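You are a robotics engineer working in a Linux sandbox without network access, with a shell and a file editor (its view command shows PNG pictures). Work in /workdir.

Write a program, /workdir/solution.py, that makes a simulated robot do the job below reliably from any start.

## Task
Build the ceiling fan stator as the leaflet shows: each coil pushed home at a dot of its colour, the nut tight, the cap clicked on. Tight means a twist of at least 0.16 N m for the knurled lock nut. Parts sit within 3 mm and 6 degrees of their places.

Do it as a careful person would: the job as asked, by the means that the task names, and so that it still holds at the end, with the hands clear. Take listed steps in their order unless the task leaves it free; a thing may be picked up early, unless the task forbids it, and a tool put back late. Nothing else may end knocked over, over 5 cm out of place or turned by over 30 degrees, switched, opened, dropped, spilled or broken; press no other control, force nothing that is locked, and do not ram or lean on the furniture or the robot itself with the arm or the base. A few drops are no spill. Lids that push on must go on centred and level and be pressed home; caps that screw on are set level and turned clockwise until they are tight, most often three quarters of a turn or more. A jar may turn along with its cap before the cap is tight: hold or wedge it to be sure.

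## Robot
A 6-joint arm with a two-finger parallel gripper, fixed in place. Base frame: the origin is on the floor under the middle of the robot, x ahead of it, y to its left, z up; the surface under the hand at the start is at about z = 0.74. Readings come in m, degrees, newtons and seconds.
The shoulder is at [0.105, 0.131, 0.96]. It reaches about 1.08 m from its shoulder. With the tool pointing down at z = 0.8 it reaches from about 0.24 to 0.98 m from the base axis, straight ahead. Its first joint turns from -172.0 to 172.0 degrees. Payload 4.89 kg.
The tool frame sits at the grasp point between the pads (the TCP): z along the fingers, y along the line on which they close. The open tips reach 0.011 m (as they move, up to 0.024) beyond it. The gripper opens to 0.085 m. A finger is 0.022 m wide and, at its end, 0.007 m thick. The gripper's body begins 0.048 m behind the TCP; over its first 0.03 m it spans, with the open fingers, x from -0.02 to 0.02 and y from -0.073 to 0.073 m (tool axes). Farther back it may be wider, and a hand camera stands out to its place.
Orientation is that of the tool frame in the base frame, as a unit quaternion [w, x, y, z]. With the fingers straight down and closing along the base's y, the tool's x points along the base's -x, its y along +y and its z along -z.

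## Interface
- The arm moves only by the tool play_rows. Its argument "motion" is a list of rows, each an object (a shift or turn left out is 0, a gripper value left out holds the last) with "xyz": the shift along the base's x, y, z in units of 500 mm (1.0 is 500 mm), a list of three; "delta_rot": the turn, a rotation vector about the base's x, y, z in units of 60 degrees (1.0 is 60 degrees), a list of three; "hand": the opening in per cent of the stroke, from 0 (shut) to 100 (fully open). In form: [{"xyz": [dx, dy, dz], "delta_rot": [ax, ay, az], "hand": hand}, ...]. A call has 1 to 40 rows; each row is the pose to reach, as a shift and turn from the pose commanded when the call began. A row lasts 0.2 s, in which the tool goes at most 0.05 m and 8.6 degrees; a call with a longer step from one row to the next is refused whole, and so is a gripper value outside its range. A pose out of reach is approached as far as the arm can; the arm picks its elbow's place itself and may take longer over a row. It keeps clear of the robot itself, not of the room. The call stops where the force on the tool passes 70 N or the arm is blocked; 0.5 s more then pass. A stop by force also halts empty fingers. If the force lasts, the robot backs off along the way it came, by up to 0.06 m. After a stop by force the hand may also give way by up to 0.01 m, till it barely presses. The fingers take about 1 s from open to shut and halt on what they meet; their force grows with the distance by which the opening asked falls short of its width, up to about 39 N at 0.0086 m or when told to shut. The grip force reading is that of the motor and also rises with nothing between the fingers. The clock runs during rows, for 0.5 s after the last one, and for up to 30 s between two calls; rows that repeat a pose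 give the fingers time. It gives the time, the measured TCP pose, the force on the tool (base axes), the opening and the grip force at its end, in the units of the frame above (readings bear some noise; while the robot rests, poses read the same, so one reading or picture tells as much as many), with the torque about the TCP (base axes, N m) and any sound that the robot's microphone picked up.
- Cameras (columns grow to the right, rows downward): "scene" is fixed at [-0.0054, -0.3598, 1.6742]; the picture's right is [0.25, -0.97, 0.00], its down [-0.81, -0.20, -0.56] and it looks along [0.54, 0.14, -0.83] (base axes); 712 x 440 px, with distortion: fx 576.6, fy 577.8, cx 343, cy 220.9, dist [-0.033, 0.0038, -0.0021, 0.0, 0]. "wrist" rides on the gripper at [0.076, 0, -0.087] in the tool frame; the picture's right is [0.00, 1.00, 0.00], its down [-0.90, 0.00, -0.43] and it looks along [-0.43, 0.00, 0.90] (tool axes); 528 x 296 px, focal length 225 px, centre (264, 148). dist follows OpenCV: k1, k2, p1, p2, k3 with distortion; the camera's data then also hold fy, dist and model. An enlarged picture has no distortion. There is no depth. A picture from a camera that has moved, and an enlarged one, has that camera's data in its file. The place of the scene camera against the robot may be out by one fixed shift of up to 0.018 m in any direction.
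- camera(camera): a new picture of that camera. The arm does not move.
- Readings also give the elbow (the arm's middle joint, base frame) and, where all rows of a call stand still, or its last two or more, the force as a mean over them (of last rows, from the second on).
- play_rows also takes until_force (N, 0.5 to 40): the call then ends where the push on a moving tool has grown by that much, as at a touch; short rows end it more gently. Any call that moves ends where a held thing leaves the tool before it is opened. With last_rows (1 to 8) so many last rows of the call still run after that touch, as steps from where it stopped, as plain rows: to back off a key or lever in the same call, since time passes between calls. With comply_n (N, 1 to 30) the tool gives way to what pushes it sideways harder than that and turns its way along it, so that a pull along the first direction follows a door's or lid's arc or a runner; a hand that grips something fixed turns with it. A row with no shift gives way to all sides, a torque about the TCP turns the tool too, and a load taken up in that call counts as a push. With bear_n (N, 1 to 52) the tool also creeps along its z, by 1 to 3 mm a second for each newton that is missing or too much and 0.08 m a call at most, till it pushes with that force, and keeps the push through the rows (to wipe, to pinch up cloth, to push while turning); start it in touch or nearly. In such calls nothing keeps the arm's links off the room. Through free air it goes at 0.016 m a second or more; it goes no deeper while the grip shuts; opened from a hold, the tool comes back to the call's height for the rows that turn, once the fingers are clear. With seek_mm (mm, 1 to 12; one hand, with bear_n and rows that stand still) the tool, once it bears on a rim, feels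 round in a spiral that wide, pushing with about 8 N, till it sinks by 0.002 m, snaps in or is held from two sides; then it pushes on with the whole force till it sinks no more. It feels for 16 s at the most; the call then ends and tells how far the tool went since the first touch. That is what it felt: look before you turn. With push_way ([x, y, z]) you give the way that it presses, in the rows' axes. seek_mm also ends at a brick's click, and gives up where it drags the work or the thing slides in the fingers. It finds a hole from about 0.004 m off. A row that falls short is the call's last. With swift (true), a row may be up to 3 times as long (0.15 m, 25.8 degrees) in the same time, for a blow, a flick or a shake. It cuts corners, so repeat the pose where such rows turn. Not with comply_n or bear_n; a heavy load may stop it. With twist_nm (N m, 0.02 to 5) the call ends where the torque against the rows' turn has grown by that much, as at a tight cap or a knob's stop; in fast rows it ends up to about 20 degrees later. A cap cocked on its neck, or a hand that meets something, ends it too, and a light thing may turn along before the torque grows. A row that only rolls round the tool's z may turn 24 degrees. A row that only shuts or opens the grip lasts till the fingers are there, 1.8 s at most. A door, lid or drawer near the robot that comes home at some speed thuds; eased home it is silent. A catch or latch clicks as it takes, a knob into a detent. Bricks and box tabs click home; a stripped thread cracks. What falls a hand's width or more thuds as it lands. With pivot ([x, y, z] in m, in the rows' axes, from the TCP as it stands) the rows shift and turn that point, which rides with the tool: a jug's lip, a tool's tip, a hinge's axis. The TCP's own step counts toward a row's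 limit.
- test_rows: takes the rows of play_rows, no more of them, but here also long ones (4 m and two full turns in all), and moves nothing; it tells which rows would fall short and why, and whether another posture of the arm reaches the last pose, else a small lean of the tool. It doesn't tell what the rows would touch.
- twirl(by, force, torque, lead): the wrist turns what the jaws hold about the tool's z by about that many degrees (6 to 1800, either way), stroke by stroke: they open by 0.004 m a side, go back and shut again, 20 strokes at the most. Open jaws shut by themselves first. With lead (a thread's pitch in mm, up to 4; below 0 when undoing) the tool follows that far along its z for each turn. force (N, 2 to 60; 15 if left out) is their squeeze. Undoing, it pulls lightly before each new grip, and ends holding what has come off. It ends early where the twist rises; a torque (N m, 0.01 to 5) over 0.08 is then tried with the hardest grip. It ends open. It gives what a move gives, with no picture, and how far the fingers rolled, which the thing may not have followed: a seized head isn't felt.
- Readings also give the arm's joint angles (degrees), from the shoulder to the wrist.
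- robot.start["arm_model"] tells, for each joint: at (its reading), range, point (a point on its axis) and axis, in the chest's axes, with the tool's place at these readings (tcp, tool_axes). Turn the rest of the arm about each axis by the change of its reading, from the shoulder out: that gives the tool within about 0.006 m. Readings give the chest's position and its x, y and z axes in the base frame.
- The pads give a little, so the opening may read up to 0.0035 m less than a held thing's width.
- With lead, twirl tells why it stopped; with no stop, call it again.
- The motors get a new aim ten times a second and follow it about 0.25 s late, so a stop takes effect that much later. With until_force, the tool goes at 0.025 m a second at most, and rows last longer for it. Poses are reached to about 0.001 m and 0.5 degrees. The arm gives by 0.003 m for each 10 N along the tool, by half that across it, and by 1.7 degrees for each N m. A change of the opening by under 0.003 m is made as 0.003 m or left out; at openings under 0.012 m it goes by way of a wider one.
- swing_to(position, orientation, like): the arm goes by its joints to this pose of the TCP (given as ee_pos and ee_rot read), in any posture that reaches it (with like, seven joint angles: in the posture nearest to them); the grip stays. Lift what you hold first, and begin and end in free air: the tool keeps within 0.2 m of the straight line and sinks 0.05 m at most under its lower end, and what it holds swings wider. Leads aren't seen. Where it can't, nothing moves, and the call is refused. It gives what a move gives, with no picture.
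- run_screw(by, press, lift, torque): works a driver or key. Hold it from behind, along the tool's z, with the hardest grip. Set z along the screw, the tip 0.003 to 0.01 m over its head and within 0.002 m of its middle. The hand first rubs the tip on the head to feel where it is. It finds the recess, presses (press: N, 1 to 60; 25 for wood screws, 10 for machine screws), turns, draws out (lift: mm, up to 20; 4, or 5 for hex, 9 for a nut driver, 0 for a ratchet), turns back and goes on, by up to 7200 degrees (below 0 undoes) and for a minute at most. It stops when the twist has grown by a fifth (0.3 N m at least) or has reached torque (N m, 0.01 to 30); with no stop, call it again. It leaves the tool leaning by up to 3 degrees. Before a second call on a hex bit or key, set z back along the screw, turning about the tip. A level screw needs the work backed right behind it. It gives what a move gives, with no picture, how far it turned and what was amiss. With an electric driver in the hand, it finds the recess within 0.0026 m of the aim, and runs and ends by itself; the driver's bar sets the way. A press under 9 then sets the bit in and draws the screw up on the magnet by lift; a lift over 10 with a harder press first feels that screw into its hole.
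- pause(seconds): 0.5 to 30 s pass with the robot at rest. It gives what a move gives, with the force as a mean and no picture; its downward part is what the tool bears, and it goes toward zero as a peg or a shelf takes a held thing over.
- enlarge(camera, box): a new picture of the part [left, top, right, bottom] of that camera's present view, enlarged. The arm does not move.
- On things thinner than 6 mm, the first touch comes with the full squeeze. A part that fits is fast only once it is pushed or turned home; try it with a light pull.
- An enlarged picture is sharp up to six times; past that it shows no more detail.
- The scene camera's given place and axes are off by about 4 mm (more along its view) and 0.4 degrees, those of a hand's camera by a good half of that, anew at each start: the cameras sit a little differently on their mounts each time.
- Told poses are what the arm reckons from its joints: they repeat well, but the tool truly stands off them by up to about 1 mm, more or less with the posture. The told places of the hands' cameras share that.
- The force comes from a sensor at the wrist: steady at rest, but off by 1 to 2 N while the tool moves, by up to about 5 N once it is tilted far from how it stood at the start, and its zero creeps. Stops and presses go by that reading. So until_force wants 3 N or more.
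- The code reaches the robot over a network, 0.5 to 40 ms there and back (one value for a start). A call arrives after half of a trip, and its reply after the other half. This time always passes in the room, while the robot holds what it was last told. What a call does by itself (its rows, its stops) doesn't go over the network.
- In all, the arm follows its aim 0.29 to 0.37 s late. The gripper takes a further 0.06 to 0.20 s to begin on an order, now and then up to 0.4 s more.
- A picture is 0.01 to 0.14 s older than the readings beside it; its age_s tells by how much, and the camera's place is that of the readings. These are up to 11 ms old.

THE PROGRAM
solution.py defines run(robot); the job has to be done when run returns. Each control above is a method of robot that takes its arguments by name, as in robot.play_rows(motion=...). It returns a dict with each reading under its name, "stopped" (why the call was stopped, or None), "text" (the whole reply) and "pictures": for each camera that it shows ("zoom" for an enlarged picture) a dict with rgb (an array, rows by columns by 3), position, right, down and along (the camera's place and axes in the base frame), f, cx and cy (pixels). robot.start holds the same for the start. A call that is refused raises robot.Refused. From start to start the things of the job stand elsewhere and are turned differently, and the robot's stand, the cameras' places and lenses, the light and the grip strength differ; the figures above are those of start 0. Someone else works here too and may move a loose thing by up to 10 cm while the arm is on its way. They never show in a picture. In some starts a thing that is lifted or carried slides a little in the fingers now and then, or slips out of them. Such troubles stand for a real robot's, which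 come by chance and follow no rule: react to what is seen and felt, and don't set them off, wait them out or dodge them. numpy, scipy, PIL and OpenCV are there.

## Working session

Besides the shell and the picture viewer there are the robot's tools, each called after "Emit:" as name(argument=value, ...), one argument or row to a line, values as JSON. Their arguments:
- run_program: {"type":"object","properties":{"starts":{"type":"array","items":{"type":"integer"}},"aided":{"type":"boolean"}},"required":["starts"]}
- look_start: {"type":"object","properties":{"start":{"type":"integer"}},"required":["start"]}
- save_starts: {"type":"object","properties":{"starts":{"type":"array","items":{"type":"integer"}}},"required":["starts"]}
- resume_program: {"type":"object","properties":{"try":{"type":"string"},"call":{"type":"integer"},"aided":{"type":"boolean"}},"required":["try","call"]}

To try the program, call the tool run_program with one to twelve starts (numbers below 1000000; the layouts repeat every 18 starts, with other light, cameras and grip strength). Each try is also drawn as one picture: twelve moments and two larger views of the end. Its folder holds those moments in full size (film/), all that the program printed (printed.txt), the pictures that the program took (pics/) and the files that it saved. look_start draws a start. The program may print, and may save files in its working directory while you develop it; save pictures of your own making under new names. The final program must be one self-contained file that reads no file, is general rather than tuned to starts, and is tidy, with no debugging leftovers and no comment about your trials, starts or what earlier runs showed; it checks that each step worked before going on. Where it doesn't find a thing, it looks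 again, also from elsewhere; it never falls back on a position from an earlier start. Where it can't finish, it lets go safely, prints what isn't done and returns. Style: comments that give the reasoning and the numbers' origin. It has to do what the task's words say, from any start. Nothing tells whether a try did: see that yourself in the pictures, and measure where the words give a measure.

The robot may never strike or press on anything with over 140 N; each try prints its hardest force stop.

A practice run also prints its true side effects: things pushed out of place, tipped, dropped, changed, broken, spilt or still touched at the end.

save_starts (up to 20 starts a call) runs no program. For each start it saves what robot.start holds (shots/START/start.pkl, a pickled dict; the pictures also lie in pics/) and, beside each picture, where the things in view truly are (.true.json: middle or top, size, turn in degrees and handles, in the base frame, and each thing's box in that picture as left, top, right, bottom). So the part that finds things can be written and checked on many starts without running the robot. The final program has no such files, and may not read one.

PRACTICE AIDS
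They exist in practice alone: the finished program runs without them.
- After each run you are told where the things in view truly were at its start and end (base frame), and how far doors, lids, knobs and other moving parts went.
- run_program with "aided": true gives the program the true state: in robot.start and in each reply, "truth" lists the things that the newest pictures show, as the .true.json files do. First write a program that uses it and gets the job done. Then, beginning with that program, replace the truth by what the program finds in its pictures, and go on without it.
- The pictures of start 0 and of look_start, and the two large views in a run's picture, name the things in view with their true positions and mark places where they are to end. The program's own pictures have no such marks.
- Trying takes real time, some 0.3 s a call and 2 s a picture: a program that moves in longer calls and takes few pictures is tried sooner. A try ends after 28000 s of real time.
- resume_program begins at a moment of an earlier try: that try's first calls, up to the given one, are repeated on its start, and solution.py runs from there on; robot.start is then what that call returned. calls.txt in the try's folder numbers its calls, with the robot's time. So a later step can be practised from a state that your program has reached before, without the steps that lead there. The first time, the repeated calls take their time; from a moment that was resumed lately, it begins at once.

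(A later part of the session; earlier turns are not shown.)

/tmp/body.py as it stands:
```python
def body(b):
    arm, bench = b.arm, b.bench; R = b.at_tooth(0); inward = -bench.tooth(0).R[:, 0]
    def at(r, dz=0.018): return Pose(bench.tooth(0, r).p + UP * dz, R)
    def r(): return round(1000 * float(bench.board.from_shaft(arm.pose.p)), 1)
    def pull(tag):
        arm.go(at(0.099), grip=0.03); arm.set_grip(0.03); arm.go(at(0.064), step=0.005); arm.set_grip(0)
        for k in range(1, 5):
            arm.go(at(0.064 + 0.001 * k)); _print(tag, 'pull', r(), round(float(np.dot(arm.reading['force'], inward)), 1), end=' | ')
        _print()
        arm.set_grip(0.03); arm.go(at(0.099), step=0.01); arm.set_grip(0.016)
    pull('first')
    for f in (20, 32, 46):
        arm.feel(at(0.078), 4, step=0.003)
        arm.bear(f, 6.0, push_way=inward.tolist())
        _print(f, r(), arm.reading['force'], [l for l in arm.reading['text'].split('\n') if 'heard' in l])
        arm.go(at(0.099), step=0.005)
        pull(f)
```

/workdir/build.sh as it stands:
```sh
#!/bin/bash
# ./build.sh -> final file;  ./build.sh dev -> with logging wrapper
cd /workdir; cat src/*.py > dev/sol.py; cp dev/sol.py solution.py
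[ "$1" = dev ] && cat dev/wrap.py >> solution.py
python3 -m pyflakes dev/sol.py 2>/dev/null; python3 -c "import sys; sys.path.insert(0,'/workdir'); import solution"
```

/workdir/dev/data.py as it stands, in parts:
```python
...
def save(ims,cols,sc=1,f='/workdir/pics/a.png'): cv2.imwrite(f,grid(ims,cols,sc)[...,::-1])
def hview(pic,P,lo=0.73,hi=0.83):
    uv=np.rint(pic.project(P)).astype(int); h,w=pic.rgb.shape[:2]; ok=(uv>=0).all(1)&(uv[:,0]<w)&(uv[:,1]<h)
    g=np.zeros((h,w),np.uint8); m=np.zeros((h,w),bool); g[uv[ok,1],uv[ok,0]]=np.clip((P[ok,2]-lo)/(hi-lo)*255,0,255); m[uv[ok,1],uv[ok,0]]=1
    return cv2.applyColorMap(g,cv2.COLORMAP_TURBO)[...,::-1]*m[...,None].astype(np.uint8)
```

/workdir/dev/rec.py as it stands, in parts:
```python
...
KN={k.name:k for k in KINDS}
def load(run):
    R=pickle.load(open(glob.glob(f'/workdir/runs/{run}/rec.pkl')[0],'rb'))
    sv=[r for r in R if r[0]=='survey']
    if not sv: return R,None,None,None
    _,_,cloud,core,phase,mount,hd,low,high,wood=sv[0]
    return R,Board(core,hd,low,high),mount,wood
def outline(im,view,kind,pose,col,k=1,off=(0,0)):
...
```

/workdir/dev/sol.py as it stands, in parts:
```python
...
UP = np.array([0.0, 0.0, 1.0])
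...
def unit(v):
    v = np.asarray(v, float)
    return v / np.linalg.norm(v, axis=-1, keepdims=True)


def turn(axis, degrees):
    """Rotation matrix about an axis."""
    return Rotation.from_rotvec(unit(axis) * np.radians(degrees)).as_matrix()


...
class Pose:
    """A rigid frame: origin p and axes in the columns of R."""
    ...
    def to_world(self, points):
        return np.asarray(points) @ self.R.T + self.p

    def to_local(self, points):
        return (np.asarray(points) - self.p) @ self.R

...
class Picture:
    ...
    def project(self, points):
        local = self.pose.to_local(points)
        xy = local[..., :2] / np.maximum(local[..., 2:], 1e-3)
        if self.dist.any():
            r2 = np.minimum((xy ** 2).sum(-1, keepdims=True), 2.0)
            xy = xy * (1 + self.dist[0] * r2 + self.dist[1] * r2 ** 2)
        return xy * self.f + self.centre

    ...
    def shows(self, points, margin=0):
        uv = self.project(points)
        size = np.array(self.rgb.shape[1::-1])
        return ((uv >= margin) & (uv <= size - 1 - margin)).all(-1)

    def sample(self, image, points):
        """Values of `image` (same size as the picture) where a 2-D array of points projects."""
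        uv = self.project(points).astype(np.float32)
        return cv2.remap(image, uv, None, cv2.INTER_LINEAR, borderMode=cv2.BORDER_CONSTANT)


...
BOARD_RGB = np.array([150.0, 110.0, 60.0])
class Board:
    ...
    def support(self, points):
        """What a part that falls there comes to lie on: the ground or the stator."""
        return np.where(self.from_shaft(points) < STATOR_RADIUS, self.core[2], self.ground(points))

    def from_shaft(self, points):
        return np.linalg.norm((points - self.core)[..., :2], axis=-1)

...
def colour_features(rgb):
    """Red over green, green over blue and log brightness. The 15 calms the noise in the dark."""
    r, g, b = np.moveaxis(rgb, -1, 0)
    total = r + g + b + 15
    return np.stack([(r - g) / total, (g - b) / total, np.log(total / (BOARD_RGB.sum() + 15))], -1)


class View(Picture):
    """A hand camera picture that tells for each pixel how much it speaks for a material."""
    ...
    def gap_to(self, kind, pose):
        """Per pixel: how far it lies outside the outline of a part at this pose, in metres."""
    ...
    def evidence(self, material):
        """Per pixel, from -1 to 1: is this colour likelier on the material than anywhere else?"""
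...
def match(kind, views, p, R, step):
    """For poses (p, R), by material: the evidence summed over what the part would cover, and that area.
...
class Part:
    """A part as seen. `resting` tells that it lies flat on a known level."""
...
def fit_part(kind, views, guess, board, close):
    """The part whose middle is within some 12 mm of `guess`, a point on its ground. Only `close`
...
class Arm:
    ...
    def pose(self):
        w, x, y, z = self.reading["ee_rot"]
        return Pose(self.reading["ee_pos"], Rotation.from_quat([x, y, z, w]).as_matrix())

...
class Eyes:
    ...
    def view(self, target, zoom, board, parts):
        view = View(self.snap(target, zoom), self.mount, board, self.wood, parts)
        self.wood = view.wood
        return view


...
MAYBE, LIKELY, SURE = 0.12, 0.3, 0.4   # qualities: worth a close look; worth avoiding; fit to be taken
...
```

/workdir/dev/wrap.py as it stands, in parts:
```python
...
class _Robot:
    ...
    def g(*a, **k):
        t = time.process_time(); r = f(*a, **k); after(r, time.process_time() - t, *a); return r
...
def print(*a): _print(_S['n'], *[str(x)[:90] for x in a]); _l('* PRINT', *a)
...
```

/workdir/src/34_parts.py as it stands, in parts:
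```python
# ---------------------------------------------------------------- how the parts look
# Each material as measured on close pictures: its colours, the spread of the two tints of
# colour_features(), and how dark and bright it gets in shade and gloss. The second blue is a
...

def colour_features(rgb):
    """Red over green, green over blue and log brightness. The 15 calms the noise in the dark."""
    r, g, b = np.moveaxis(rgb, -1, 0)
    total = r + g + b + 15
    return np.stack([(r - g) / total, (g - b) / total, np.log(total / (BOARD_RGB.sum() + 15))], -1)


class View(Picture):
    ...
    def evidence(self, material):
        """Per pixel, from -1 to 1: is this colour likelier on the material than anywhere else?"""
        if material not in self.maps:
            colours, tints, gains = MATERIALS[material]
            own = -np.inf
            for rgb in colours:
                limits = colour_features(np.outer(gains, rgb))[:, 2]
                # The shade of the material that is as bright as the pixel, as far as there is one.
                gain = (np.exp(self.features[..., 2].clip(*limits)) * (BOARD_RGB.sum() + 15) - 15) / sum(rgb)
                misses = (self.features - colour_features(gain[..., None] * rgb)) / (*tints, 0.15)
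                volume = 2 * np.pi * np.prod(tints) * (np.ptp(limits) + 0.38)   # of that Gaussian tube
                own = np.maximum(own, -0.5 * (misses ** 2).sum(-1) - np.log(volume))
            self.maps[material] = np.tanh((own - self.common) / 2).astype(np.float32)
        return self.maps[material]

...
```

```bash
cd /workdir
for s in 6 7 10 15; do echo == $s; grep '^\* examine' runs/017_start$s/log.txt | cut -c1-210 | awk '{print}' | grep -v 'None' | awk '{for(i=1;i<=NF;i++) if($i=="q") printf "%s ", $(i+1); printf "%s | ", $3}'; echo; grep '^\* examine' runs/017_start$s/log.txt | grep None | cut -c1-110 | head -8; done
```

```text
== 6
0.62 0.61 red | 1.00 0.64 red | 0.58 0.66 red | 0.61 0.62 red | 1.00 0.67 red | 0.68 0.62 red | 1.00 0.68 red | 0.68 0.72 yellow | 0.65 0.65 yellow | 0.68 0.71 yellow | 0.61 0.66 yellow | 1.00 0.68 yellow | 0.54 0.54 blue | 1.00 0.63 blue | 1.00 0.63 blue | 0.49 0.61 blue | 1.00 0.47 blue | 
* examine blue coil [0.751, -0.137, 0.768] tilt 0 yaw 140 q 1.00 rest 1 -> None None 2.2s
* examine blue coil [0.751, -0.137, 0.766] tilt 0 yaw 139 q 0.45 rest 1 -> None None 2.1s
* examine blue coil [0.751, -0.136, 0.766] tilt 0 yaw 139 q 0.47 rest 1 -> None None 2.2s
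* examine blue coil [0.751, -0.137, 0.766] tilt 0 yaw 139 q 0.47 rest 1 -> None None 2.1s
* examine blue coil [0.751, -0.137, 0.766] tilt 0 yaw 139 q 0.48 rest 1 -> None None 2.2s
* examine blue coil [0.752, -0.136, 0.766] tilt 0 yaw 138 q 0.54 rest 1 -> None None 2.2s
* examine blue coil [0.751, -0.137, 0.766] tilt 0 yaw 139 q 0.48 rest 1 -> None None 2.2s
* examine blue coil [0.751, -0.137, 0.766] tilt 0 yaw 140 q 0.48 rest 1 -> None None 2.2s
== 7
0.58 0.65 red | 0.60 0.52 red | 0.57 0.50 red | 0.64 0.66 red | 0.63 0.60 yellow | 1.00 0.62 yellow | 0.64 0.61 yellow | 0.70 0.69 yellow | 0.73 0.66 yellow | 1.00 0.73 yellow | 1.00 0.59 yellow | 
* examine blue coil [0.706, -0.129, 0.766] tilt 0 yaw 42 q 0.51 rest 1 -> None None 3.7s
* examine blue coil [0.705, -0.129, 0.766] tilt 0 yaw 41 q 0.53 rest 1 -> None None 3.4s
* examine blue coil [0.705, -0.129, 0.766] tilt 0 yaw 41 q 0.51 rest 1 -> None None 3.4s
* examine blue coil [0.705, -0.129, 0.766] tilt 0 yaw 41 q 0.52 rest 1 -> None None 3.6s
* examine blue coil [0.705, -0.129, 0.766] tilt 0 yaw 41 q 0.53 rest 1 -> None None 3.5s
* examine blue coil [0.705, -0.129, 0.766] tilt 0 yaw 40 q 0.55 rest 1 -> None None 3.5s
* examine blue coil [0.706, -0.129, 0.766] tilt 0 yaw 40 q 0.53 rest 1 -> None None 3.6s
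* examine blue coil [0.706, -0.129, 0.766] tilt 0 yaw 41 q 0.52 rest 1 -> None None 3.3s
== 10
0.54 0.44 red | 0.55 0.58 red | 0.53 0.46 red | 1.00 0.58 red | 
* examine red coil [0.709, 0.061, 0.754] tilt 0 yaw 87 q 0.15 rest 1 -> None None 1.8s
* examine red coil [0.709, 0.061, 0.754] tilt 0 yaw 86 q 0.46 rest 1 -> None None 2.8s
* examine red coil [0.671, -0.18, 0.826] tilt 90 yaw 76 q 0.23 rest 1 -> None None 2.3s
* examine red coil [0.621, -0.279, 0.826] tilt 90 yaw 40 q 0.23 rest 1 -> None None 1.2s
* examine red coil [0.71, 0.061, 0.755] tilt 5 yaw 86 q 0.22 rest 0 -> None None 1.9s
* examine red coil [0.71, -0.196, 0.831] tilt 9 yaw 46 q 0.14 rest 0 -> None None 1.8s
* examine red coil [0.637, -0.3, 0.77] tilt 47 yaw 39 q 0.26 rest 0 -> None None 2.2s
* examine red coil [0.617, -0.275, 0.826] tilt 90 yaw 40 q 0.19 rest 1 -> None None 1.4s
== 15
0.53 0.56 red | 0.60 0.67 red | 
* examine red coil [0.943, -0.234, 0.766] tilt 0 yaw 117 q 0.49 rest 1 -> None None 2.7s
* examine red coil [0.943, -0.234, 0.766] tilt 0 yaw 117 q 0.42 rest 1 -> None None 2.8s
* examine red coil [0.943, -0.234, 0.766] tilt 0 yaw 118 q 0.49 rest 1 -> None None 2.7s
* examine red coil [0.943, -0.234, 0.766] tilt 0 yaw 117 q 0.46 rest 1 -> None None 2.9s
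* examine red coil [0.943, -0.234, 0.766] tilt 0 yaw 117 q 0.43 rest 1 -> None None 2.7s
* examine red coil [0.943, -0.234, 0.766] tilt 0 yaw 118 q 0.46 rest 1 -> None None 2.7s
* examine red coil [0.943, -0.234, 0.766] tilt 0 yaw 118 q 0.55 rest 1 -> None None 2.9s
* examine red coil [0.943, -0.234, 0.766] tilt 0 yaw 118 q 0.48 rest 1 -> None None 2.9s
```

```bash
cd /workdir && cat dev/rec.py dev/data.py dev/resume.py; ls runs/017_start7 runs/017_start7/pics | head -20
```

```text
import sys; sys.path.insert(0,'/workdir/dev')
import pickle, glob
from sol import *; from data import *
KN={k.name:k for k in KINDS}
def load(run):
    R=pickle.load(open(glob.glob(f'/workdir/runs/{run}/rec.pkl')[0],'rb'))
    sv=[r for r in R if r[0]=='survey']
    if not sv: return R,None,None,None
    _,_,cloud,core,phase,mount,hd,low,high,wood=sv[0]
    return R,Board(core,hd,low,high),mount,wood
def outline(im,view,kind,pose,col,k=1,off=(0,0)):
    h=kind.half
    if kind.is_round:
        a=np.linspace(0,2*np.pi,40); L=[np.c_[h[0]*np.cos(a),h[0]*np.sin(a),np.full(40,z)] for z in (h[2],-h[2])]
    else: L=[np.array([[x,-1,-1],[x,1,-1],[x,1,1],[x,-1,1],[x,-1,-1]])*h for x in (1,-1)]
    for l in L:
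        q=(view.project(pose.to_world(l))-off+.5)*k-.5
        cv2.polylines(im,[np.rint(q*16).astype(np.int32)],False,col,1,cv2.LINE_AA,4)
    return im
def loads(run):
    R,board,mount,wood=load(run); out=[]
    for i,r in enumerate(R):
        if r[0]=='load':
            pic=[x for x in R[:i] if x[0]=='pic'][-1]
            out.append((r[1],KN[r[2]],Pose(*r[3]),Pose(*r[4]),Pose(*r[5]),View(pic[2],mount,board,wood,[Part(KN[r[2]],Pose(*r[3])*Pose(*r[4]),1,True)]),pic[3]))
    return out
import pickle,glob,numpy as np,cv2
def get(s):
    f=sorted(glob.glob(f'/workdir/runs/*_start{s}/data.pkl'))[-1]
    return pickle.load(open(f,'rb'))
def grid(ims,cols,sc=1):
    ims=[cv2.resize(np.ascontiguousarray(i if i.ndim==3 else np.dstack([i]*3)),None,fx=sc,fy=sc,interpolation=cv2.INTER_AREA if sc<1 else cv2.INTER_NEAREST) for i in ims]
    h=max(i.shape[0] for i in ims); w=max(i.shape[1] for i in ims)
    ims=[cv2.copyMakeBorder(i,0,h-i.shape[0],0,w-i.shape[1],0) for i in ims]
    while len(ims)%cols: ims.append(np.zeros_like(ims[0]))
    return np.vstack([np.hstack(ims[i:i+cols]) for i in range(0,len(ims),cols)])
def save(ims,cols,sc=1,f='/workdir/pics/a.png'): cv2.imwrite(f,grid(ims,cols,sc)[...,::-1])
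def hview(pic,P,lo=0.73,hi=0.83):
    uv=np.rint(pic.project(P)).astype(int); h,w=pic.rgb.shape[:2]; ok=(uv>=0).all(1)&(uv[:,0]<w)&(uv[:,1]<h)
    g=np.zeros((h,w),np.uint8); m=np.zeros((h,w),bool); g[uv[ok,1],uv[ok,0]]=np.clip((P[ok,2]-lo)/(hi-lo)*255,0,255); m[uv[ok,1],uv[ok,0]]=1
    return cv2.applyColorMap(g,cv2.COLORMAP_TURBO)[...,::-1]*m[...,None].astype(np.uint8)
# python3 dev/resume.py 014_start4 body.py  -> solution.py for resume_program; body defines body(b)
import sys,os; sys.path.insert(0,'/workdir/dev')
os.system('/workdir/build.sh dev')
from rec import *
run,body=sys.argv[1:3]
R=pickle.load(open(f'/workdir/runs/{run}/rec.pkl','rb'))
_,_,cloud,core,phase,mount,hd,low,high,wood=[r for r in R if r[0]=='survey'][0]
st=pickle.load(open('/workdir/shots/0/start.pkl','rb'))
L=lambda a: np.asarray(a,float).tolist()
big=np.round(cloud[(cloud[:,2]>0.79)&(np.linalg.norm((cloud-core)[:,:2],axis=1)>.1)][::4].astype(float),3)
src=open('/workdir/solution.py').read()+f'''
_ARM = {dict((k,(L(v) if not isinstance(v,str) else v)) for k,v in st['arm_model'].items() if k in ('point','axis','tcp','tool_axes'))!r}
def _run(robot):
    robot.start = dict(robot.start); robot.start.setdefault('arm_model', _ARM)
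    robot.start['pictures'] = robot.camera(camera='wrist')['pictures']
    b = Builder(robot); b.core = np.array({L(core)}); b.eyes.mount = np.array({L(mount)}); b.eyes.wood = np.array({L(wood)})
    b.arm.grip = b.arm.opening; b.arm.aim_sure = False
    b.bench = Bench(b.arm, b.eyes, Board(b.core, {hd}, {L(low)}, {L(high)}), {phase})
    b.bench.cloud = np.array({big.tolist()})
    _REC.append(('survey', 0, b.bench.cloud, b.core, b.bench.phase, b.eyes.mount, {hd}, b.bench.board.low, b.bench.board.high, b.eyes.wood))
    body(b)
'''+open(body).read()
open('/workdir/solution.py','w').write(src)
runs/017_start7:
calls.txt
film
film.png
log.txt
pics
printed.txt
rec.pkl
solution.py

runs/017_start7/pics:
000_scene.json
000_scene.png
000_wrist.json
000_wrist.png
002_zoom.json
002_zoom.png
005_zoom.json
005_zoom.png
007_zoom.json
```

```bash
cd /workdir && cat > dev/ex.py <<'E'
# replay of examine records:  exams(run) -> list of dict(n, kind, guess, res, pics, truth, cloud)
import sys; sys.path.insert(0,'/workdir/dev')
from rec import *
NAME={'joint cup':'joint cup','shaft spacer':'spacer','shaft bearing':'bearing','fibre washer':'washer','knurled lock nut':'nut'}
def tparts(T):
    out=[]
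    for t in T:
        n=NAME.get(t['name'],t['name'])
        if n in KN: out.append(Part(KN[n],Pose(t['centre'],turn(UP,t['yaw'])),1,True))
    return out
def exams(run):
    R,board,mount,wood=load(run); out=[]
    for i,r in enumerate(R):
        if r[0]=='examine':
            pics=[x for x in R[:i] if x[0]=='pic']
            # a failed examine may be followed by a scan pair
            k=max(j for j in range(len(pics)) if pics[j][2]['f']>600 and j>=2 and abs(pics[j-1][2]['f']-450)<25)
            out.append(dict(n=r[1],kind=KN[r[2]],guess=r[3],res=r[4],pics=pics[k-2:k+1],cloud=r[5],board=board,mount=mount,wood=wood,run=run))
    return out
def views_of(e):
    T={tuple(t['centre']):t for p in e['pics'] for t in p[3]}.values()
    e['truth']=list(T); P=[p for p in tparts(T) if e['board'].from_shaft(p.pose.p)>.09]
    return [View(p[2],e['mount'],e['board'],e['wood'],P) for p in e['pics']]
def crop(view,im,p,half=.035,size=200):
    c=view.project(p); r=half*view.f[0]/view.pose.to_local(p)[2]
    M=np.array([[size/2/r,0,size/2-c[0]*size/2/r],[0,size/2/r,size/2-c[1]*size/2/r]])
    return cv2.warpAffine(im,M,(size,size),flags=cv2.INTER_LINEAR)
def ev(view,m): return np.dstack([((view.evidence(m)+1)*127).astype(np.uint8)]*3)
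E
cat > /tmp/a.py <<'E'
import sys; sys.path.insert(0,'/workdir/dev')
from ex import *
ims=[]
for run in ['017_start6','017_start7','017_start10','017_start15']:
    e=[e for e in exams(run) if e['res'] is None][0]; V=views_of(e); k=e['kind']; b=e['board']
    part=fit_part(k,V,np.r_[e['guess'][:2],b.support(e['guess'])],b,True)
    evd,cov=(s[0] for s in match(k,V,part.pose.p[None],part.pose.R[None],1.0))
    al=[]
    for v in V:
        gap=v.gap_to(k,part.pose); band=(gap>.002)&(gap<.006); al.append(round(np.mean(v.evidence(k.materials[0])[band]>0),2))
    print(run,part.pose.p.round(4),part.resting,round(part.quality,2),(evd/cov).round(2),cov.round(0),al,[v.wood.round() for v in V])
    for v in V:
        ims+= [crop(v,outline(v.rgb.copy(),v,k,part.pose,(0,255,0)),part.pose.p,size=150)]+[crop(v,ev(v,m),part.pose.p,size=150) for m in k.materials]
save(ims,9)
E
python3 /tmp/a.py
```

```text
017_start6 [ 0.7505 -0.1366  0.7664] True 0.35 [0.65 0.24] [ 8499. 23695.] [np.float64(0.0), np.float64(0.0), np.float64(0.0)] [array([149., 112.,  70.], dtype=float32), array([158., 119.,  76.], dtype=float32), array([157., 118.,  75.], dtype=float32)]
017_start7 [ 0.7061 -0.1298  0.766 ] True 0.37 [0.72 0.2 ] [10409. 21526.] [np.float64(0.0), np.float64(0.0), np.float64(0.0)] [array([142., 115.,  74.], dtype=float32), array([147., 118.,  77.], dtype=float32), array([155., 126.,  82.], dtype=float32)]
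017_start10 [0.709  0.0608 0.7536] True 0.37 [0.59 0.28] [ 9793. 22343.] [np.float64(0.0), np.float64(0.0), np.float64(0.0)] [array([179., 130.,  74.], dtype=float32), array([188., 137.,  78.], dtype=float32), array([183., 134.,  77.], dtype=float32)]
017_start15 [ 0.9435 -0.2342  0.7657] True 0.35 [0.35 0.35] [10596. 27190.] [np.float64(0.0), np.float64(0.0), np.float64(0.0)] [array([188., 133.,  77.], dtype=float32), array([154., 109.,  62.], dtype=float32), array([186., 133.,  79.], dtype=float32)]
```

View /workdir/pics/a.png

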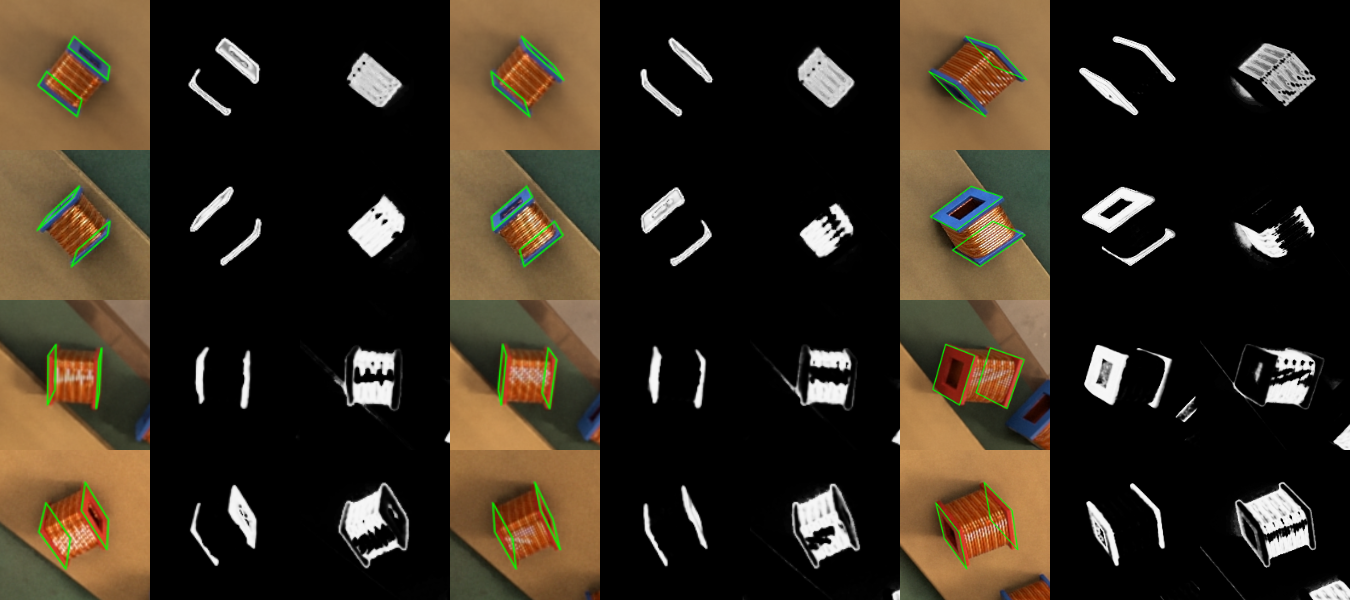

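```bash
cd /workdir && cat > /tmp/b.py <<'E'
import sys; sys.path.insert(0,'/workdir/dev')
from ex import *
import pickle
F={}
runs=[r.split('/')[-2] for r in glob.glob('/workdir/runs/01[67]_*/rec.pkl')]
for run in runs:
    for e in exams(run):
        if e['res'] is None or not e['res'][3]: continue
        k=e['kind']; pose=Pose(*e['res'][:2])
        for v in views_of(e):
            S=k.samples[1.0]; P=pose.to_world(S[:,:3]); N=S[:,3:6]@pose.R.T
            face=(unit(v.pose.p-P)*N).sum(1)
            f=v.sample(v.features,P[None])[0]
            for i,m in enumerate(k.materials):
                ok=(S[:,7]==i)&(face>.4)&v.shows(P,2)
                if m=='copper': ok&=np.abs(S[:,0])<.006
                elif not k.is_round: ok&=np.abs(S[:,3])>.9
                if ok.any(): F.setdefault(m,[]).append(np.c_[f[ok],v.sample(v.evidence(m),P[None])[0][ok]])
pickle.dump(F,open('/tmp/F.pkl','wb'))
ims=[]
for m in ['copper','red','yellow','blue']:
    f=np.vstack(F[m]); print(m,len(f),(f[:,3]>0).mean())
    for a,b,ra,rb in ((0,1,(-.3,.6),(-.3,.5)),(2,0,(-2,1.2),(-.3,.6)),(2,1,(-2,1.2),(-.3,.5))):
        H=[np.histogram2d(g[:,b],g[:,a],bins=90,range=(rb,ra))[0][::-1] for g in (f[f[:,3]<0],f[f[:,3]>=0])]
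        im=np.dstack([np.log1p(H[0]),np.log1p(H[1]),H[0]*0]); im=(im/im.max()*255).astype(np.uint8)
        im=cv2.resize(im,None,fx=3,fy=3,interpolation=0)
        w=colour_features(BOARD_RGB); cv2.circle(im,(int((w[a]-ra[0])/np.ptp(ra)*270),int(270-(w[b]-rb[0])/np.ptp(rb)*270)),3,(255,255,255))
        ims.append(im)
save(ims,6)
E
time python3 /tmp/b.py
```

```text
copper 166071 0.8916848817674368
red 19012 0.9693351567431097
yellow 10345 0.9998066698888352
blue 37004 0.9996486866284726
real	0m22.265s
user	0m19.757s
sys	0m2.253s
```

View /workdir/pics/a.png

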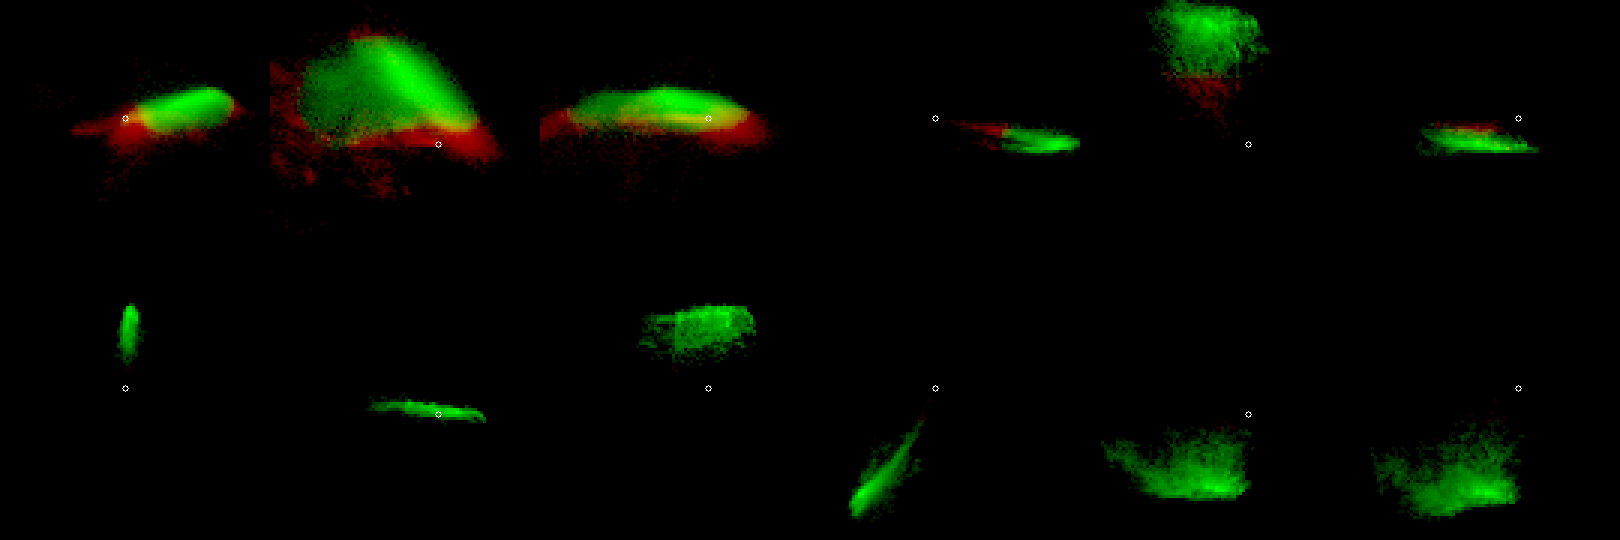

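```bash
cd /workdir && python3 - <<'E'
import re
p='src/34_parts.py'; s=open(p).read()
a=s.index('# Each material as measured'); b=s.index('def colour_features')
s=s[:a]+'''# Each material as measured on close pictures, in one or two shades: the colour, the spread of the
# two tints of colour_features(), and how dark and bright the light makes it.
MATERIALS = {
    "red": [((168, 42, 27), (0.06, 0.035), (0.25, 1.2))],
    "yellow": [((184, 138, 19), (0.035, 0.045), (0.22, 1.3))],
    "blue": [((40, 67, 105), (0.05, 0.035), (0.25, 1.35)),
             ((85, 72, 80), (0.05, 0.035), (0.25, 1.35))],      # a flange's thin edge, blurred into the copper
    "copper": [((159, 76, 23), (0.07, 0.035), (0.3, 1.5)),
               ((229, 166, 114), (0.05, 0.035), (0.95, 1.2))],  # its gloss
    "white": [((185, 165, 124), (0.02, 0.02), (0.7, 1.25))],
    "brass": [((116, 79, 24), (0.03, 0.03), (0.45, 1.6))],
    "shade": [((32, 21, 8), (0.06, 0.06), (0.3, 1.6))],
    "steel": [((115, 102, 75), (0.025, 0.025), (0.8, 2.3))],
    "seal": [((55, 47, 35), (0.02, 0.025), (0.7, 3.0))],
    "grey": [((55, 47, 35), (0.02, 0.025), (0.55, 1.3))],
    "fibre": [((143, 54, 29), (0.04, 0.025), (0.6, 1.2))],
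    "black": [((30, 27, 22), (0.025, 0.03), (0.35, 1.5))],
}


'''+s[b:]
s=s.replace('''            colours, tints, gains = MATERIALS[material]
            own = -np.inf
            for rgb in colours:
''','''            own = -np.inf
            for rgb, tints, gains in MATERIALS[material]:
''')
open(p,'w').write(s)
E
./build.sh dev; cat > dev/t_exam.py <<'E'
# refit all recorded close looks;  prints error vs truth and quality
import os; os.environ['OMP_NUM_THREADS']='1'; os.environ['OPENBLAS_NUM_THREADS']='1'
import sys; sys.path.insert(0,'/workdir/dev')
from ex import *
from multiprocessing import Pool
cv2.setNumThreads(1)
def one(run):
    out=[]; seen=[]
    for e in exams(run):
        key=(e['kind'].name,tuple((e['guess']*100).round()))
        if key in seen: continue
        seen.append(key)
        V=views_of(e); k=e['kind']; b=e['board']
        g=e['res'][0] if e['res'] else e['guess']
        part=fit_part(k,V,np.r_[g[:2],b.support(g)],b,True)
        T=[t for t in e['truth'] if NAME.get(t['name'],t['name'])==k.name and np.linalg.norm(part.pose.p-t['centre'])<.03]
        t=T[0] if T else None
        out.append((run,e['n'],k.name,part.pose.p,part.pose.R,part.quality,part.resting,t,b.from_shaft(part.pose.p),e['res'] and e['res'][2]))
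    return out
if __name__=='__main__':
    runs=sorted(r.split('/')[-2] for pat in sys.argv[1:] for r in glob.glob(f'/workdir/runs/{pat}/rec.pkl'))
    O=sum(Pool(2).map(one,runs,1),[]); pickle.dump(O,open('/tmp/exam.pkl','wb'))
E
(time python3 dev/t_exam.py '017_*' > /tmp/exam.out 2>&1) 2>/tmp/exam.time &
grep -n -A16 '^\* examine' runs/017_start5/log.txt | tail -38 | cut -c1-230
```

```text
609-#495 801.5 play_ 7 {'until_force': 5} [0.984, -0.2528, 0.7782] [0.1, 0.5, 0.3] 0.01 0.0281 0.1 ['stopped in row 7: the force on the tool changed by as much as was asked; the commanded pose now lies on the ro']
610-#496 802.7 play_ 3  [0.966, -0.2531, 0.8019] [0.2, 0.2, -0.8] 0.0 0.0281 0.1 
611-#497 804.0 play_ 3  [0.967, -0.254, 0.8029] [-0.3, -0.2, -1.1] 0.02 0.0281 0.1 
612-* PRINT Trying again: a finger met something on its way down
613-#498 806.4 play_ 9  [0.9665, -0.2536, 0.9355] [-0.3, 0.1, -1.2] -0.01 0.0281 0.0 
614-#499 807.9 play_ 4  [0.9321, -0.2265, 0.9557] [0.2, -0.3, -0.8] 0.02 0.0848 0.1 
615-#500 enlarge
616-#501 809.5 play_ 4  [0.9315, -0.2761, 0.9551] [-0.1, 0.5, -0.4] -0.02 0.0848 0.1 
617-#502 enlarge
618-#503 811.2 play_ 5  [0.9315, -0.3911, 0.9552] [-0.1, 0.7, 0.1] -0.03 0.0848 0.1 
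619-#504 enlarge
620:* examine blue coil [1.0, -0.251, 0.751] tilt 90 yaw 170 q 0.56 rest 1 -> blue coil [1.0, -0.251, 0.751] tilt 90 yaw -8 q 0.56 rest 1 [('blue coil', [-0.1, -1.4, 0.2], -179.0, 90)] 1.6s
621-* pick blue coil final False tilt 33 w 22.0 open 28.0 gap -2.2 then -57 roll -27
622-#505 814.8 play_ 6  [0.9663, -0.2536, 0.9259] [0.1, -0.5, -0.5] 0.05 0.0281 0.1 
623-#506 816.9 play_ 7  [0.9665, -0.2537, 0.8022] [-0.3, 0.2, -0.9] 0.0 0.0281 0.1 
624-#507 819.1 play_ 7 {'until_force': 5} [0.9832, -0.2524, 0.7781] [0.5, 0.3, 0.1] -0.01 0.0281 0.0 ['stopped in row 7: the force on the tool changed by as much as was asked; the commanded pose now lies on the ro']
625-#508 820.3 play_ 3  [0.9661, -0.2538, 0.8021] [-0.1, -0.1, -1.0] 0.01 0.0281 0.0 
626-#509 821.6 play_ 3  [0.967, -0.2537, 0.8024] [-0.2, -0.1, -0.8] 0.02 0.0281 0.1 
627-* PRINT Trying again: a finger met something on its way down
628-#510 824.0 play_ 9  [0.9667, -0.2534, 0.9356] [-0.3, -0.1, -0.7] 0.0 0.0281 0.0 
629-#511 825.5 play_ 4  [0.9322, -0.2258, 0.9558] [-0.1, 0.4, -0.2] -0.02 0.0853 0.0 
630-#512 enlarge
631-#513 827.0 play_ 4  [0.9321, -0.2764, 0.9552] [0.1, 0.6, -0.4] -0.04 0.0853 0.0 
632-#514 enlarge
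633-#515 828.8 play_ 5  [0.9316, -0.391, 0.9557] [-0.1, 0.2, -1.1] 0.0 0.0853 0.0 
634-#516 enlarge
635:* examine blue coil [1.0, -0.251, 0.751] tilt 90 yaw -8 q 0.56 rest 1 -> blue coil [1.0, -0.252, 0.751] tilt 90 yaw 169 q 0.56 rest 1 [('blue coil', [-0.3, -1.5, 0.2], -179.0, 90)] 1.6s
636-* pick blue coil final False tilt 33 w 22.0 open 28.0 gap -2.0 then -57 roll -28
637-#517 832.4 play_ 6  [0.9661, -0.2539, 0.9256] [0.0, -0.2, -0.6] 0.02 0.0283 0.1 
638-#518 834.4 play_ 7  [0.9664, -0.2542, 0.8025] [0.0, 0.2, -0.8] 0.0 0.0283 0.1 
639-#519 836.7 play_ 7 {'until_force': 5} [0.9838, -0.2525, 0.7782] [0.4, -0.1, 2.0] 0.03 0.0283 0.1 ['stopped in row 7: the force on the tool changed by as much as was asked; the commanded pose now lies on the ro']
640-#520 837.9 play_ 3  [0.9655, -0.2549, 0.8016] [0.3, -0.2, -0.8] 0.03 0.0283 0.0 
641-#521 839.2 play_ 3  [0.9666, -0.2536, 0.8025] [-0.1, 0.1, -0.7] -0.01 0.0283 0.1 
642-* PRINT Trying again: a finger met something on its way down
643-* PRINT Gave up: a finger met something on its way down. Not done: blue coil on tooth 12, pushing all coils home, joint cup, spacer, bearing, washer, nut, cap
644-#522 841.6 play_ 9  [0.9661, -0.2535, 0.936] [0.0, -0.1, -1.2] 0.0 0.0283 0.2 
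645-#523 843.1 play_ 4  [0.9666, -0.2534, 1.0158] [-0.3, 0.5, -1.1] -0.04 0.0853 0.1 
646-* END [('red', 59.8, -6.9, 0), ('red', 59.0, -6.9, 0), ('yel', 59.3, -6.9, 0), ('yel', 59.6, -6.9, 0), ('blu', 58.3, -6.9, 0), ('blu', 59.7, -6.9, 0), ('red', 58.2, -6.9, 0), ('red', 60.2, -6.9, 0), ('yel', 60.2, -6.9, 0), ('y
```

```bash
cd /workdir && grep '^\* ' runs/017_start5/log.txt | grep -B3 -m1 'finger met' | cut -c1-250; echo; grep '^\* ' runs/017_start11/log.txt | grep -B3 -m1 'cannot get' | cut -c1-250;  echo; grep '^\* ' runs/017_start11/log.txt | grep -B3 -A3 -m1 'did not close' | cut -c1-250; echo; grep '^\* ' runs/017_start16/log.txt | grep -B4 -m1 'no free' | cut -c1-250; echo; tail -42 runs/017_start12/log.txt | cut -c1-200
```

```text
* MOUNTED 10 [0.0, 0.0]
* examine blue coil [0.999, -0.252, 0.754] tilt 85 yaw -51 q 0.51 rest 0 -> blue coil [1.0, -0.251, 0.751] tilt 90 yaw -167 q 0.55 rest 1 [('blue coil', [-0.1, -1.5, 0.2], -179.0, 90)] 1.8s
* pick blue coil final False tilt 33 w 22.0 open 28.0 gap -2.0 then -57 roll -28
* PRINT Trying again: a finger met something on its way down

* load blue coil 1.6 [([0.3, 0.6, 0.1], 0)]
* MOUNTED 10 [0.0, 0.0]
* examine blue coil [1.063, -0.168, 0.751] tilt 90 yaw 133 q 0.50 rest 1 -> blue coil [1.065, -0.169, 0.751] tilt 90 yaw 134 q 0.52 rest 1 [('blue coil', [-0.3, 1.0, -0.1], 132.0, 90)] 1.8s
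* PRINT Trying again: the hand cannot get at the blue coil

* MOUNTED 0 [0.0, 0.0]
* examine red coil [0.933, -0.198, 0.766] tilt 0 yaw 45 q 0.62 rest 1 -> red coil [0.933, -0.198, 0.766] tilt 0 yaw 45 q 0.63 rest 1 [('red coil', [0.2, -0.4, -0.1], -135.0, 0)] 1.4s
* pick red coil final True tilt -0 w 22.0 open 34.0 gap 5.1 then -0 roll -66
* PRINT Trying again: the fingers did not close on the red coil
* examine red coil [0.933, -0.198, 0.766] tilt 0 yaw 45 q 0.63 rest 1 -> None None 3.3s
* examine red coil [0.845, -0.129, 0.766] tilt 0 yaw 0 q 0.58 rest 1 -> red coil [0.845, -0.13, 0.766] tilt 0 yaw -1 q 0.53 rest 1 [('red coil', [-0.4, 0.4, -0.1], -1.0, 0)] 2.0s
* pick red coil final True tilt -0 w 22.0 open 34.0 gap 4.8 then -0 roll -18

* press -0.1 False
* examine spacer [0.452, -0.496, 0.751] tilt 90 yaw -46 q 0.90 rest 1 -> spacer [0.452, -0.496, 0.751] tilt 90 yaw 134 q 0.74 rest 1 [('shaft spacer', [-0.1, 0.7, 0.3], 134.0, 90)] 0.7s
* pick spacer final False tilt 33 w 23.0 open 35.0 gap 3.8 then -57 roll 84
* set_down None 2.1s
* PRINT Trying again: no free spot on the board

#565 939.5 play_ 9  [0.6996, -0.2759, 0.9213] [-0.2, -1.0, -0.7] 0.01 0.0556 40.2 
#566 945.9 play_ 29 {'until_force': 8} [0.7002, -0.276, 0.8396] [-0.1, 0.2, 5.0] 0.03 0.0556 40.7 
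* let go joint cup [0.3, -0.1, 0.1]
#567 947.4 play_ 1  [0.7002, -0.276, 0.8396] [-0.4, -0.8, 0.3] 0.05 0.0615 0.1 
#568 949.5 play_ 7  [0.6997, -0.2756, 0.9211] [-0.4, -0.7, -1.0] 0.01 0.0615 0.0 
#569 950.9 play_ 1  [0.6997, -0.2756, 0.9212] [-0.5, -0.6, -0.7] 0.01 0.0216 0.0 
#570 956.0 play_ 21 {'until_force': 4} [0.7002, -0.2761, 0.8428] [-0.2, -0.8, 0.7] 0.03 0.0216 0.0 ['stopped in row 21: the force on the tool changed by as much as was asked; the commanded pose now li
#571 959.6 play_ 15 {'bear_n': 10} [0.7003, -0.2761, 0.8427] [-2.3, 0.6, 8.8] 0.03 0.0216 0.0 
#572 961.7 play_ 7  [0.6998, -0.2755, 0.9321] [-0.5, -0.9, -0.6] 0.01 0.0216 0.0 
#573 962.9 play_ 3  [0.6993, -0.2757, 0.935] [-0.7, -0.7, -0.8] 0.01 0.0216 0.0 
* press -0.2 False
#574 965.2 play_ 8  [0.5675, -0.4954, 0.9276] [-0.3, -0.3, -0.5] 0.02 0.0853 0.0 
#575 enlarge
#576 966.8 play_ 4  [0.5672, -0.4459, 0.9278] [-0.9, -1.0, -0.4] 0.03 0.0853 0.1 
#577 enlarge
#578 968.5 play_ 5  [0.5676, -0.3303, 0.9278] [-0.3, -1.0, -0.7] 0.03 0.0853 0.1 
#579 enlarge
* examine spacer [0.55, -0.47, 0.762] tilt 0 yaw -0 q 0.57 rest 1 -> spacer [0.551, -0.47, 0.762] tilt 0 yaw -0 q 0.56 rest 1 [('shaft spacer', [-0.2, -0.1, -0.1], -120.0, 0)] 0.6s
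* pick spacer final True tilt 0 w 23.0 open 35.0 gap 12.0 then 0 roll 5
#580 971.8 play_ 10  [0.5504, -0.4701, 0.925] [-0.6, -0.3, -0.5] 0.02 0.0353 0.0 
#581 973.7 play_ 6  [0.5505, -0.4703, 0.8197] [-0.6, -0.9, 0.4] 0.05 0.0353 0.0 
#582 975.7 play_ 7 {'until_force': 5} [0.5505, -0.4699, 0.7847] [-0.8, -0.5, -0.1] 0.04 0.0353 0.0 
#583 977.2 play_ 1  [0.5505, -0.4699, 0.7847] [-0.9, -0.5, 0.0] 0.05 0.0212 41.7 
#584 978.6 play_ 4  [0.5507, -0.47, 0.8196] [-0.7, -1.0, -1.4] 0.0 0.0212 42.4 
#585 979.9 play_ 3  [0.5506, -0.4701, 0.8273] [-0.3, -0.9, -1.0] 0.02 0.0212 42.2 
#586 982.0 play_ 7  [0.6266, -0.3709, 0.8701] [-0.6, -1.0, -0.6] 0.03 0.0212 41.7 
#587 984.4 play_ 9  [0.6995, -0.276, 0.93] [-0.4, -1.2, -0.8] 0.02 0.0212 42.5 
#588 990.7 play_ 28 {'until_force': 8} [0.7001, -0.276, 0.8513] [-0.7, -0.3, 5.1] -0.01 0.0212 41.6 
* let go spacer [0.2, -0.1, 2.5]
#589 992.8 play_ 1  [0.7001, -0.2759, 0.8513] [-0.2, -0.8, -0.1] 0.03 0.0283 0.0 
#590 994.6 play_ 6  [0.6997, -0.2761, 0.9209] [-0.3, -0.5, -1.0] 0.02 0.0283 0.1 
#591 995.7 play_ 1  [0.6997, -0.2761, 0.9209] [-0.3, -0.6, -1.0] 0.0 0.0191 0.0 
#592 999.7 play_ 16 {'until_force': 4} [0.7002, -0.276, 0.8621] [-0.1, -0.5, 0.8] 0.04 0.0191 0.5 ['stopped in row 16: the force on the tool changed by as much as was asked; the commanded pose now lie
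#593 1003.4 play_ 15 {'bear_n': 10} [0.7003, -0.2763, 0.8605] [1.4, -1.3, 9.7] 0.04 0.0212 16.7 
#594 1004.7 play_ 6  [0.6992, -0.275, 0.9299] [-0.7, -1.3, -0.9] 0.01 0.0185 0.0 ['stopped in row 5: the held thing left the tool; the commanded pose is now the measured one']
#595 1006.0 play_ 3  [0.6995, -0.2757, 0.9359] [-0.6, -1.0, -0.6] 0.02 0.0195 0.1 
#596 1007.2 play_ 3  [0.7008, -0.2762, 0.9359] [-0.5, -0.9, -1.0] 0.01 0.0195 0.1 
* press -2.4 False
* PRINT Gave up: the spacer stays -2.4 mm off its seat. Not done: spacer, bearing, washer, nut, cap
#597 1008.5 play_ 3  [0.7008, -0.2762, 0.936] [-0.5, -0.8, -0.7] 0.02 0.0195 0.0 
#598 1010.0 play_ 4  [0.7005, -0.276, 1.0157] [-0.4, -0.8, -0.2] 0.02 0.0853 0.1 
* END [('red', 59.3, -6.6, 0), ('red', 58.8, -6.6, 0), ('yel', 58.8, -6.6, 0), ('yel', 58.8, -6.6, 0), ('blu', 58.9, -6.6, 0), ('blu', 59.1, -6.6, 0), ('red', 59.3, -6.6, 0), ('red', 59.1, -6.6, 0), (
```

```bash
cd /workdir && for s in 0 3 9 13 12 16; do echo $s $(grep -E '^\* (press|let go|twist)' runs/017_start$s/log.txt | sed 's/\* //; s/False//; s/let go//' | tr '\n' ';'); done; cat > /tmp/a.py <<'E'
import sys; sys.path.insert(0,'/workdir/dev')
from ex import *
ims=[]
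for run in ['017_start5','017_start11']:
    e=exams(run)[-1]; V=views_of(e); k=e['kind']; pose=Pose(*e['res'][:2])
    ims+=[crop(v,outline(v.rgb.copy(),v,k,pose,(0,255,0)),pose.p,.07,400) for v in (V[0],V[2])]
    ims+=[crop(V[0],hview(V[0],e['cloud'],.74,.80),pose.p,.07,400)]
save(ims,3)
E
python3 /tmp/a.py
```

```text
0 joint cup [0.9, -0.7, 0.8];press -0.1 ; spacer [0.7, -0.4, 2.3];press -0.5 ; bearing [0.8, -0.2, 49.6];press -0.1 ; washer [0.6, -0.5, 36.2];press -0.3 ; nut [0.4, -0.1, 42.7];twist True;press 0.4 ; cap [0.9, -0.2, 58.3];press 2.0 True;
3 joint cup [0.3, -0.5, 0.9];press -0.0 ; spacer [0.4, -0.2, 3.3];press -1.1 ; bearing [0.2, -0.3, 51.2];press -1.3 ; washer [0.0, -0.9, 36.0];press -0.4 ; nut [0.4, -0.5, 42.1];twist True;press 0.4 ; cap [0.5, -0.8, 58.3];press 2.3 True;
9 joint cup [0.7, -0.3, -0.5];press 0.2 ; spacer [0.2, -0.0, 2.5];press -1.7 ; bearing [0.6, -0.4, 49.7];press -0.2 ; washer [0.9, -0.9, 36.4];press -0.2 ; nut [-0.0, 0.2, 42.6];twist True;press 0.9 ; cap [0.5, -0.4, 57.6];press 2.5 True;
13 joint cup [0.4, -0.4, 0.6];press 0.1 ; spacer [0.1, -0.3, 3.0];press -0.6 ; bearing [0.0, -0.4, 47.9];press -0.2 ; washer [-0.2, -0.5, 36.2];press -0.3 ; nut [-0.1, -0.4, 42.8];twist True;press 0.5 ; cap [0.1, -0.1, 57.8];press 2.2 True;
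12 joint cup [0.3, -0.1, 0.1];press -0.2 ; spacer [0.2, -0.1, 2.5];press -2.4 ;
16 joint cup [0.7, -0.2, 0.6];press -0.1 ;
```

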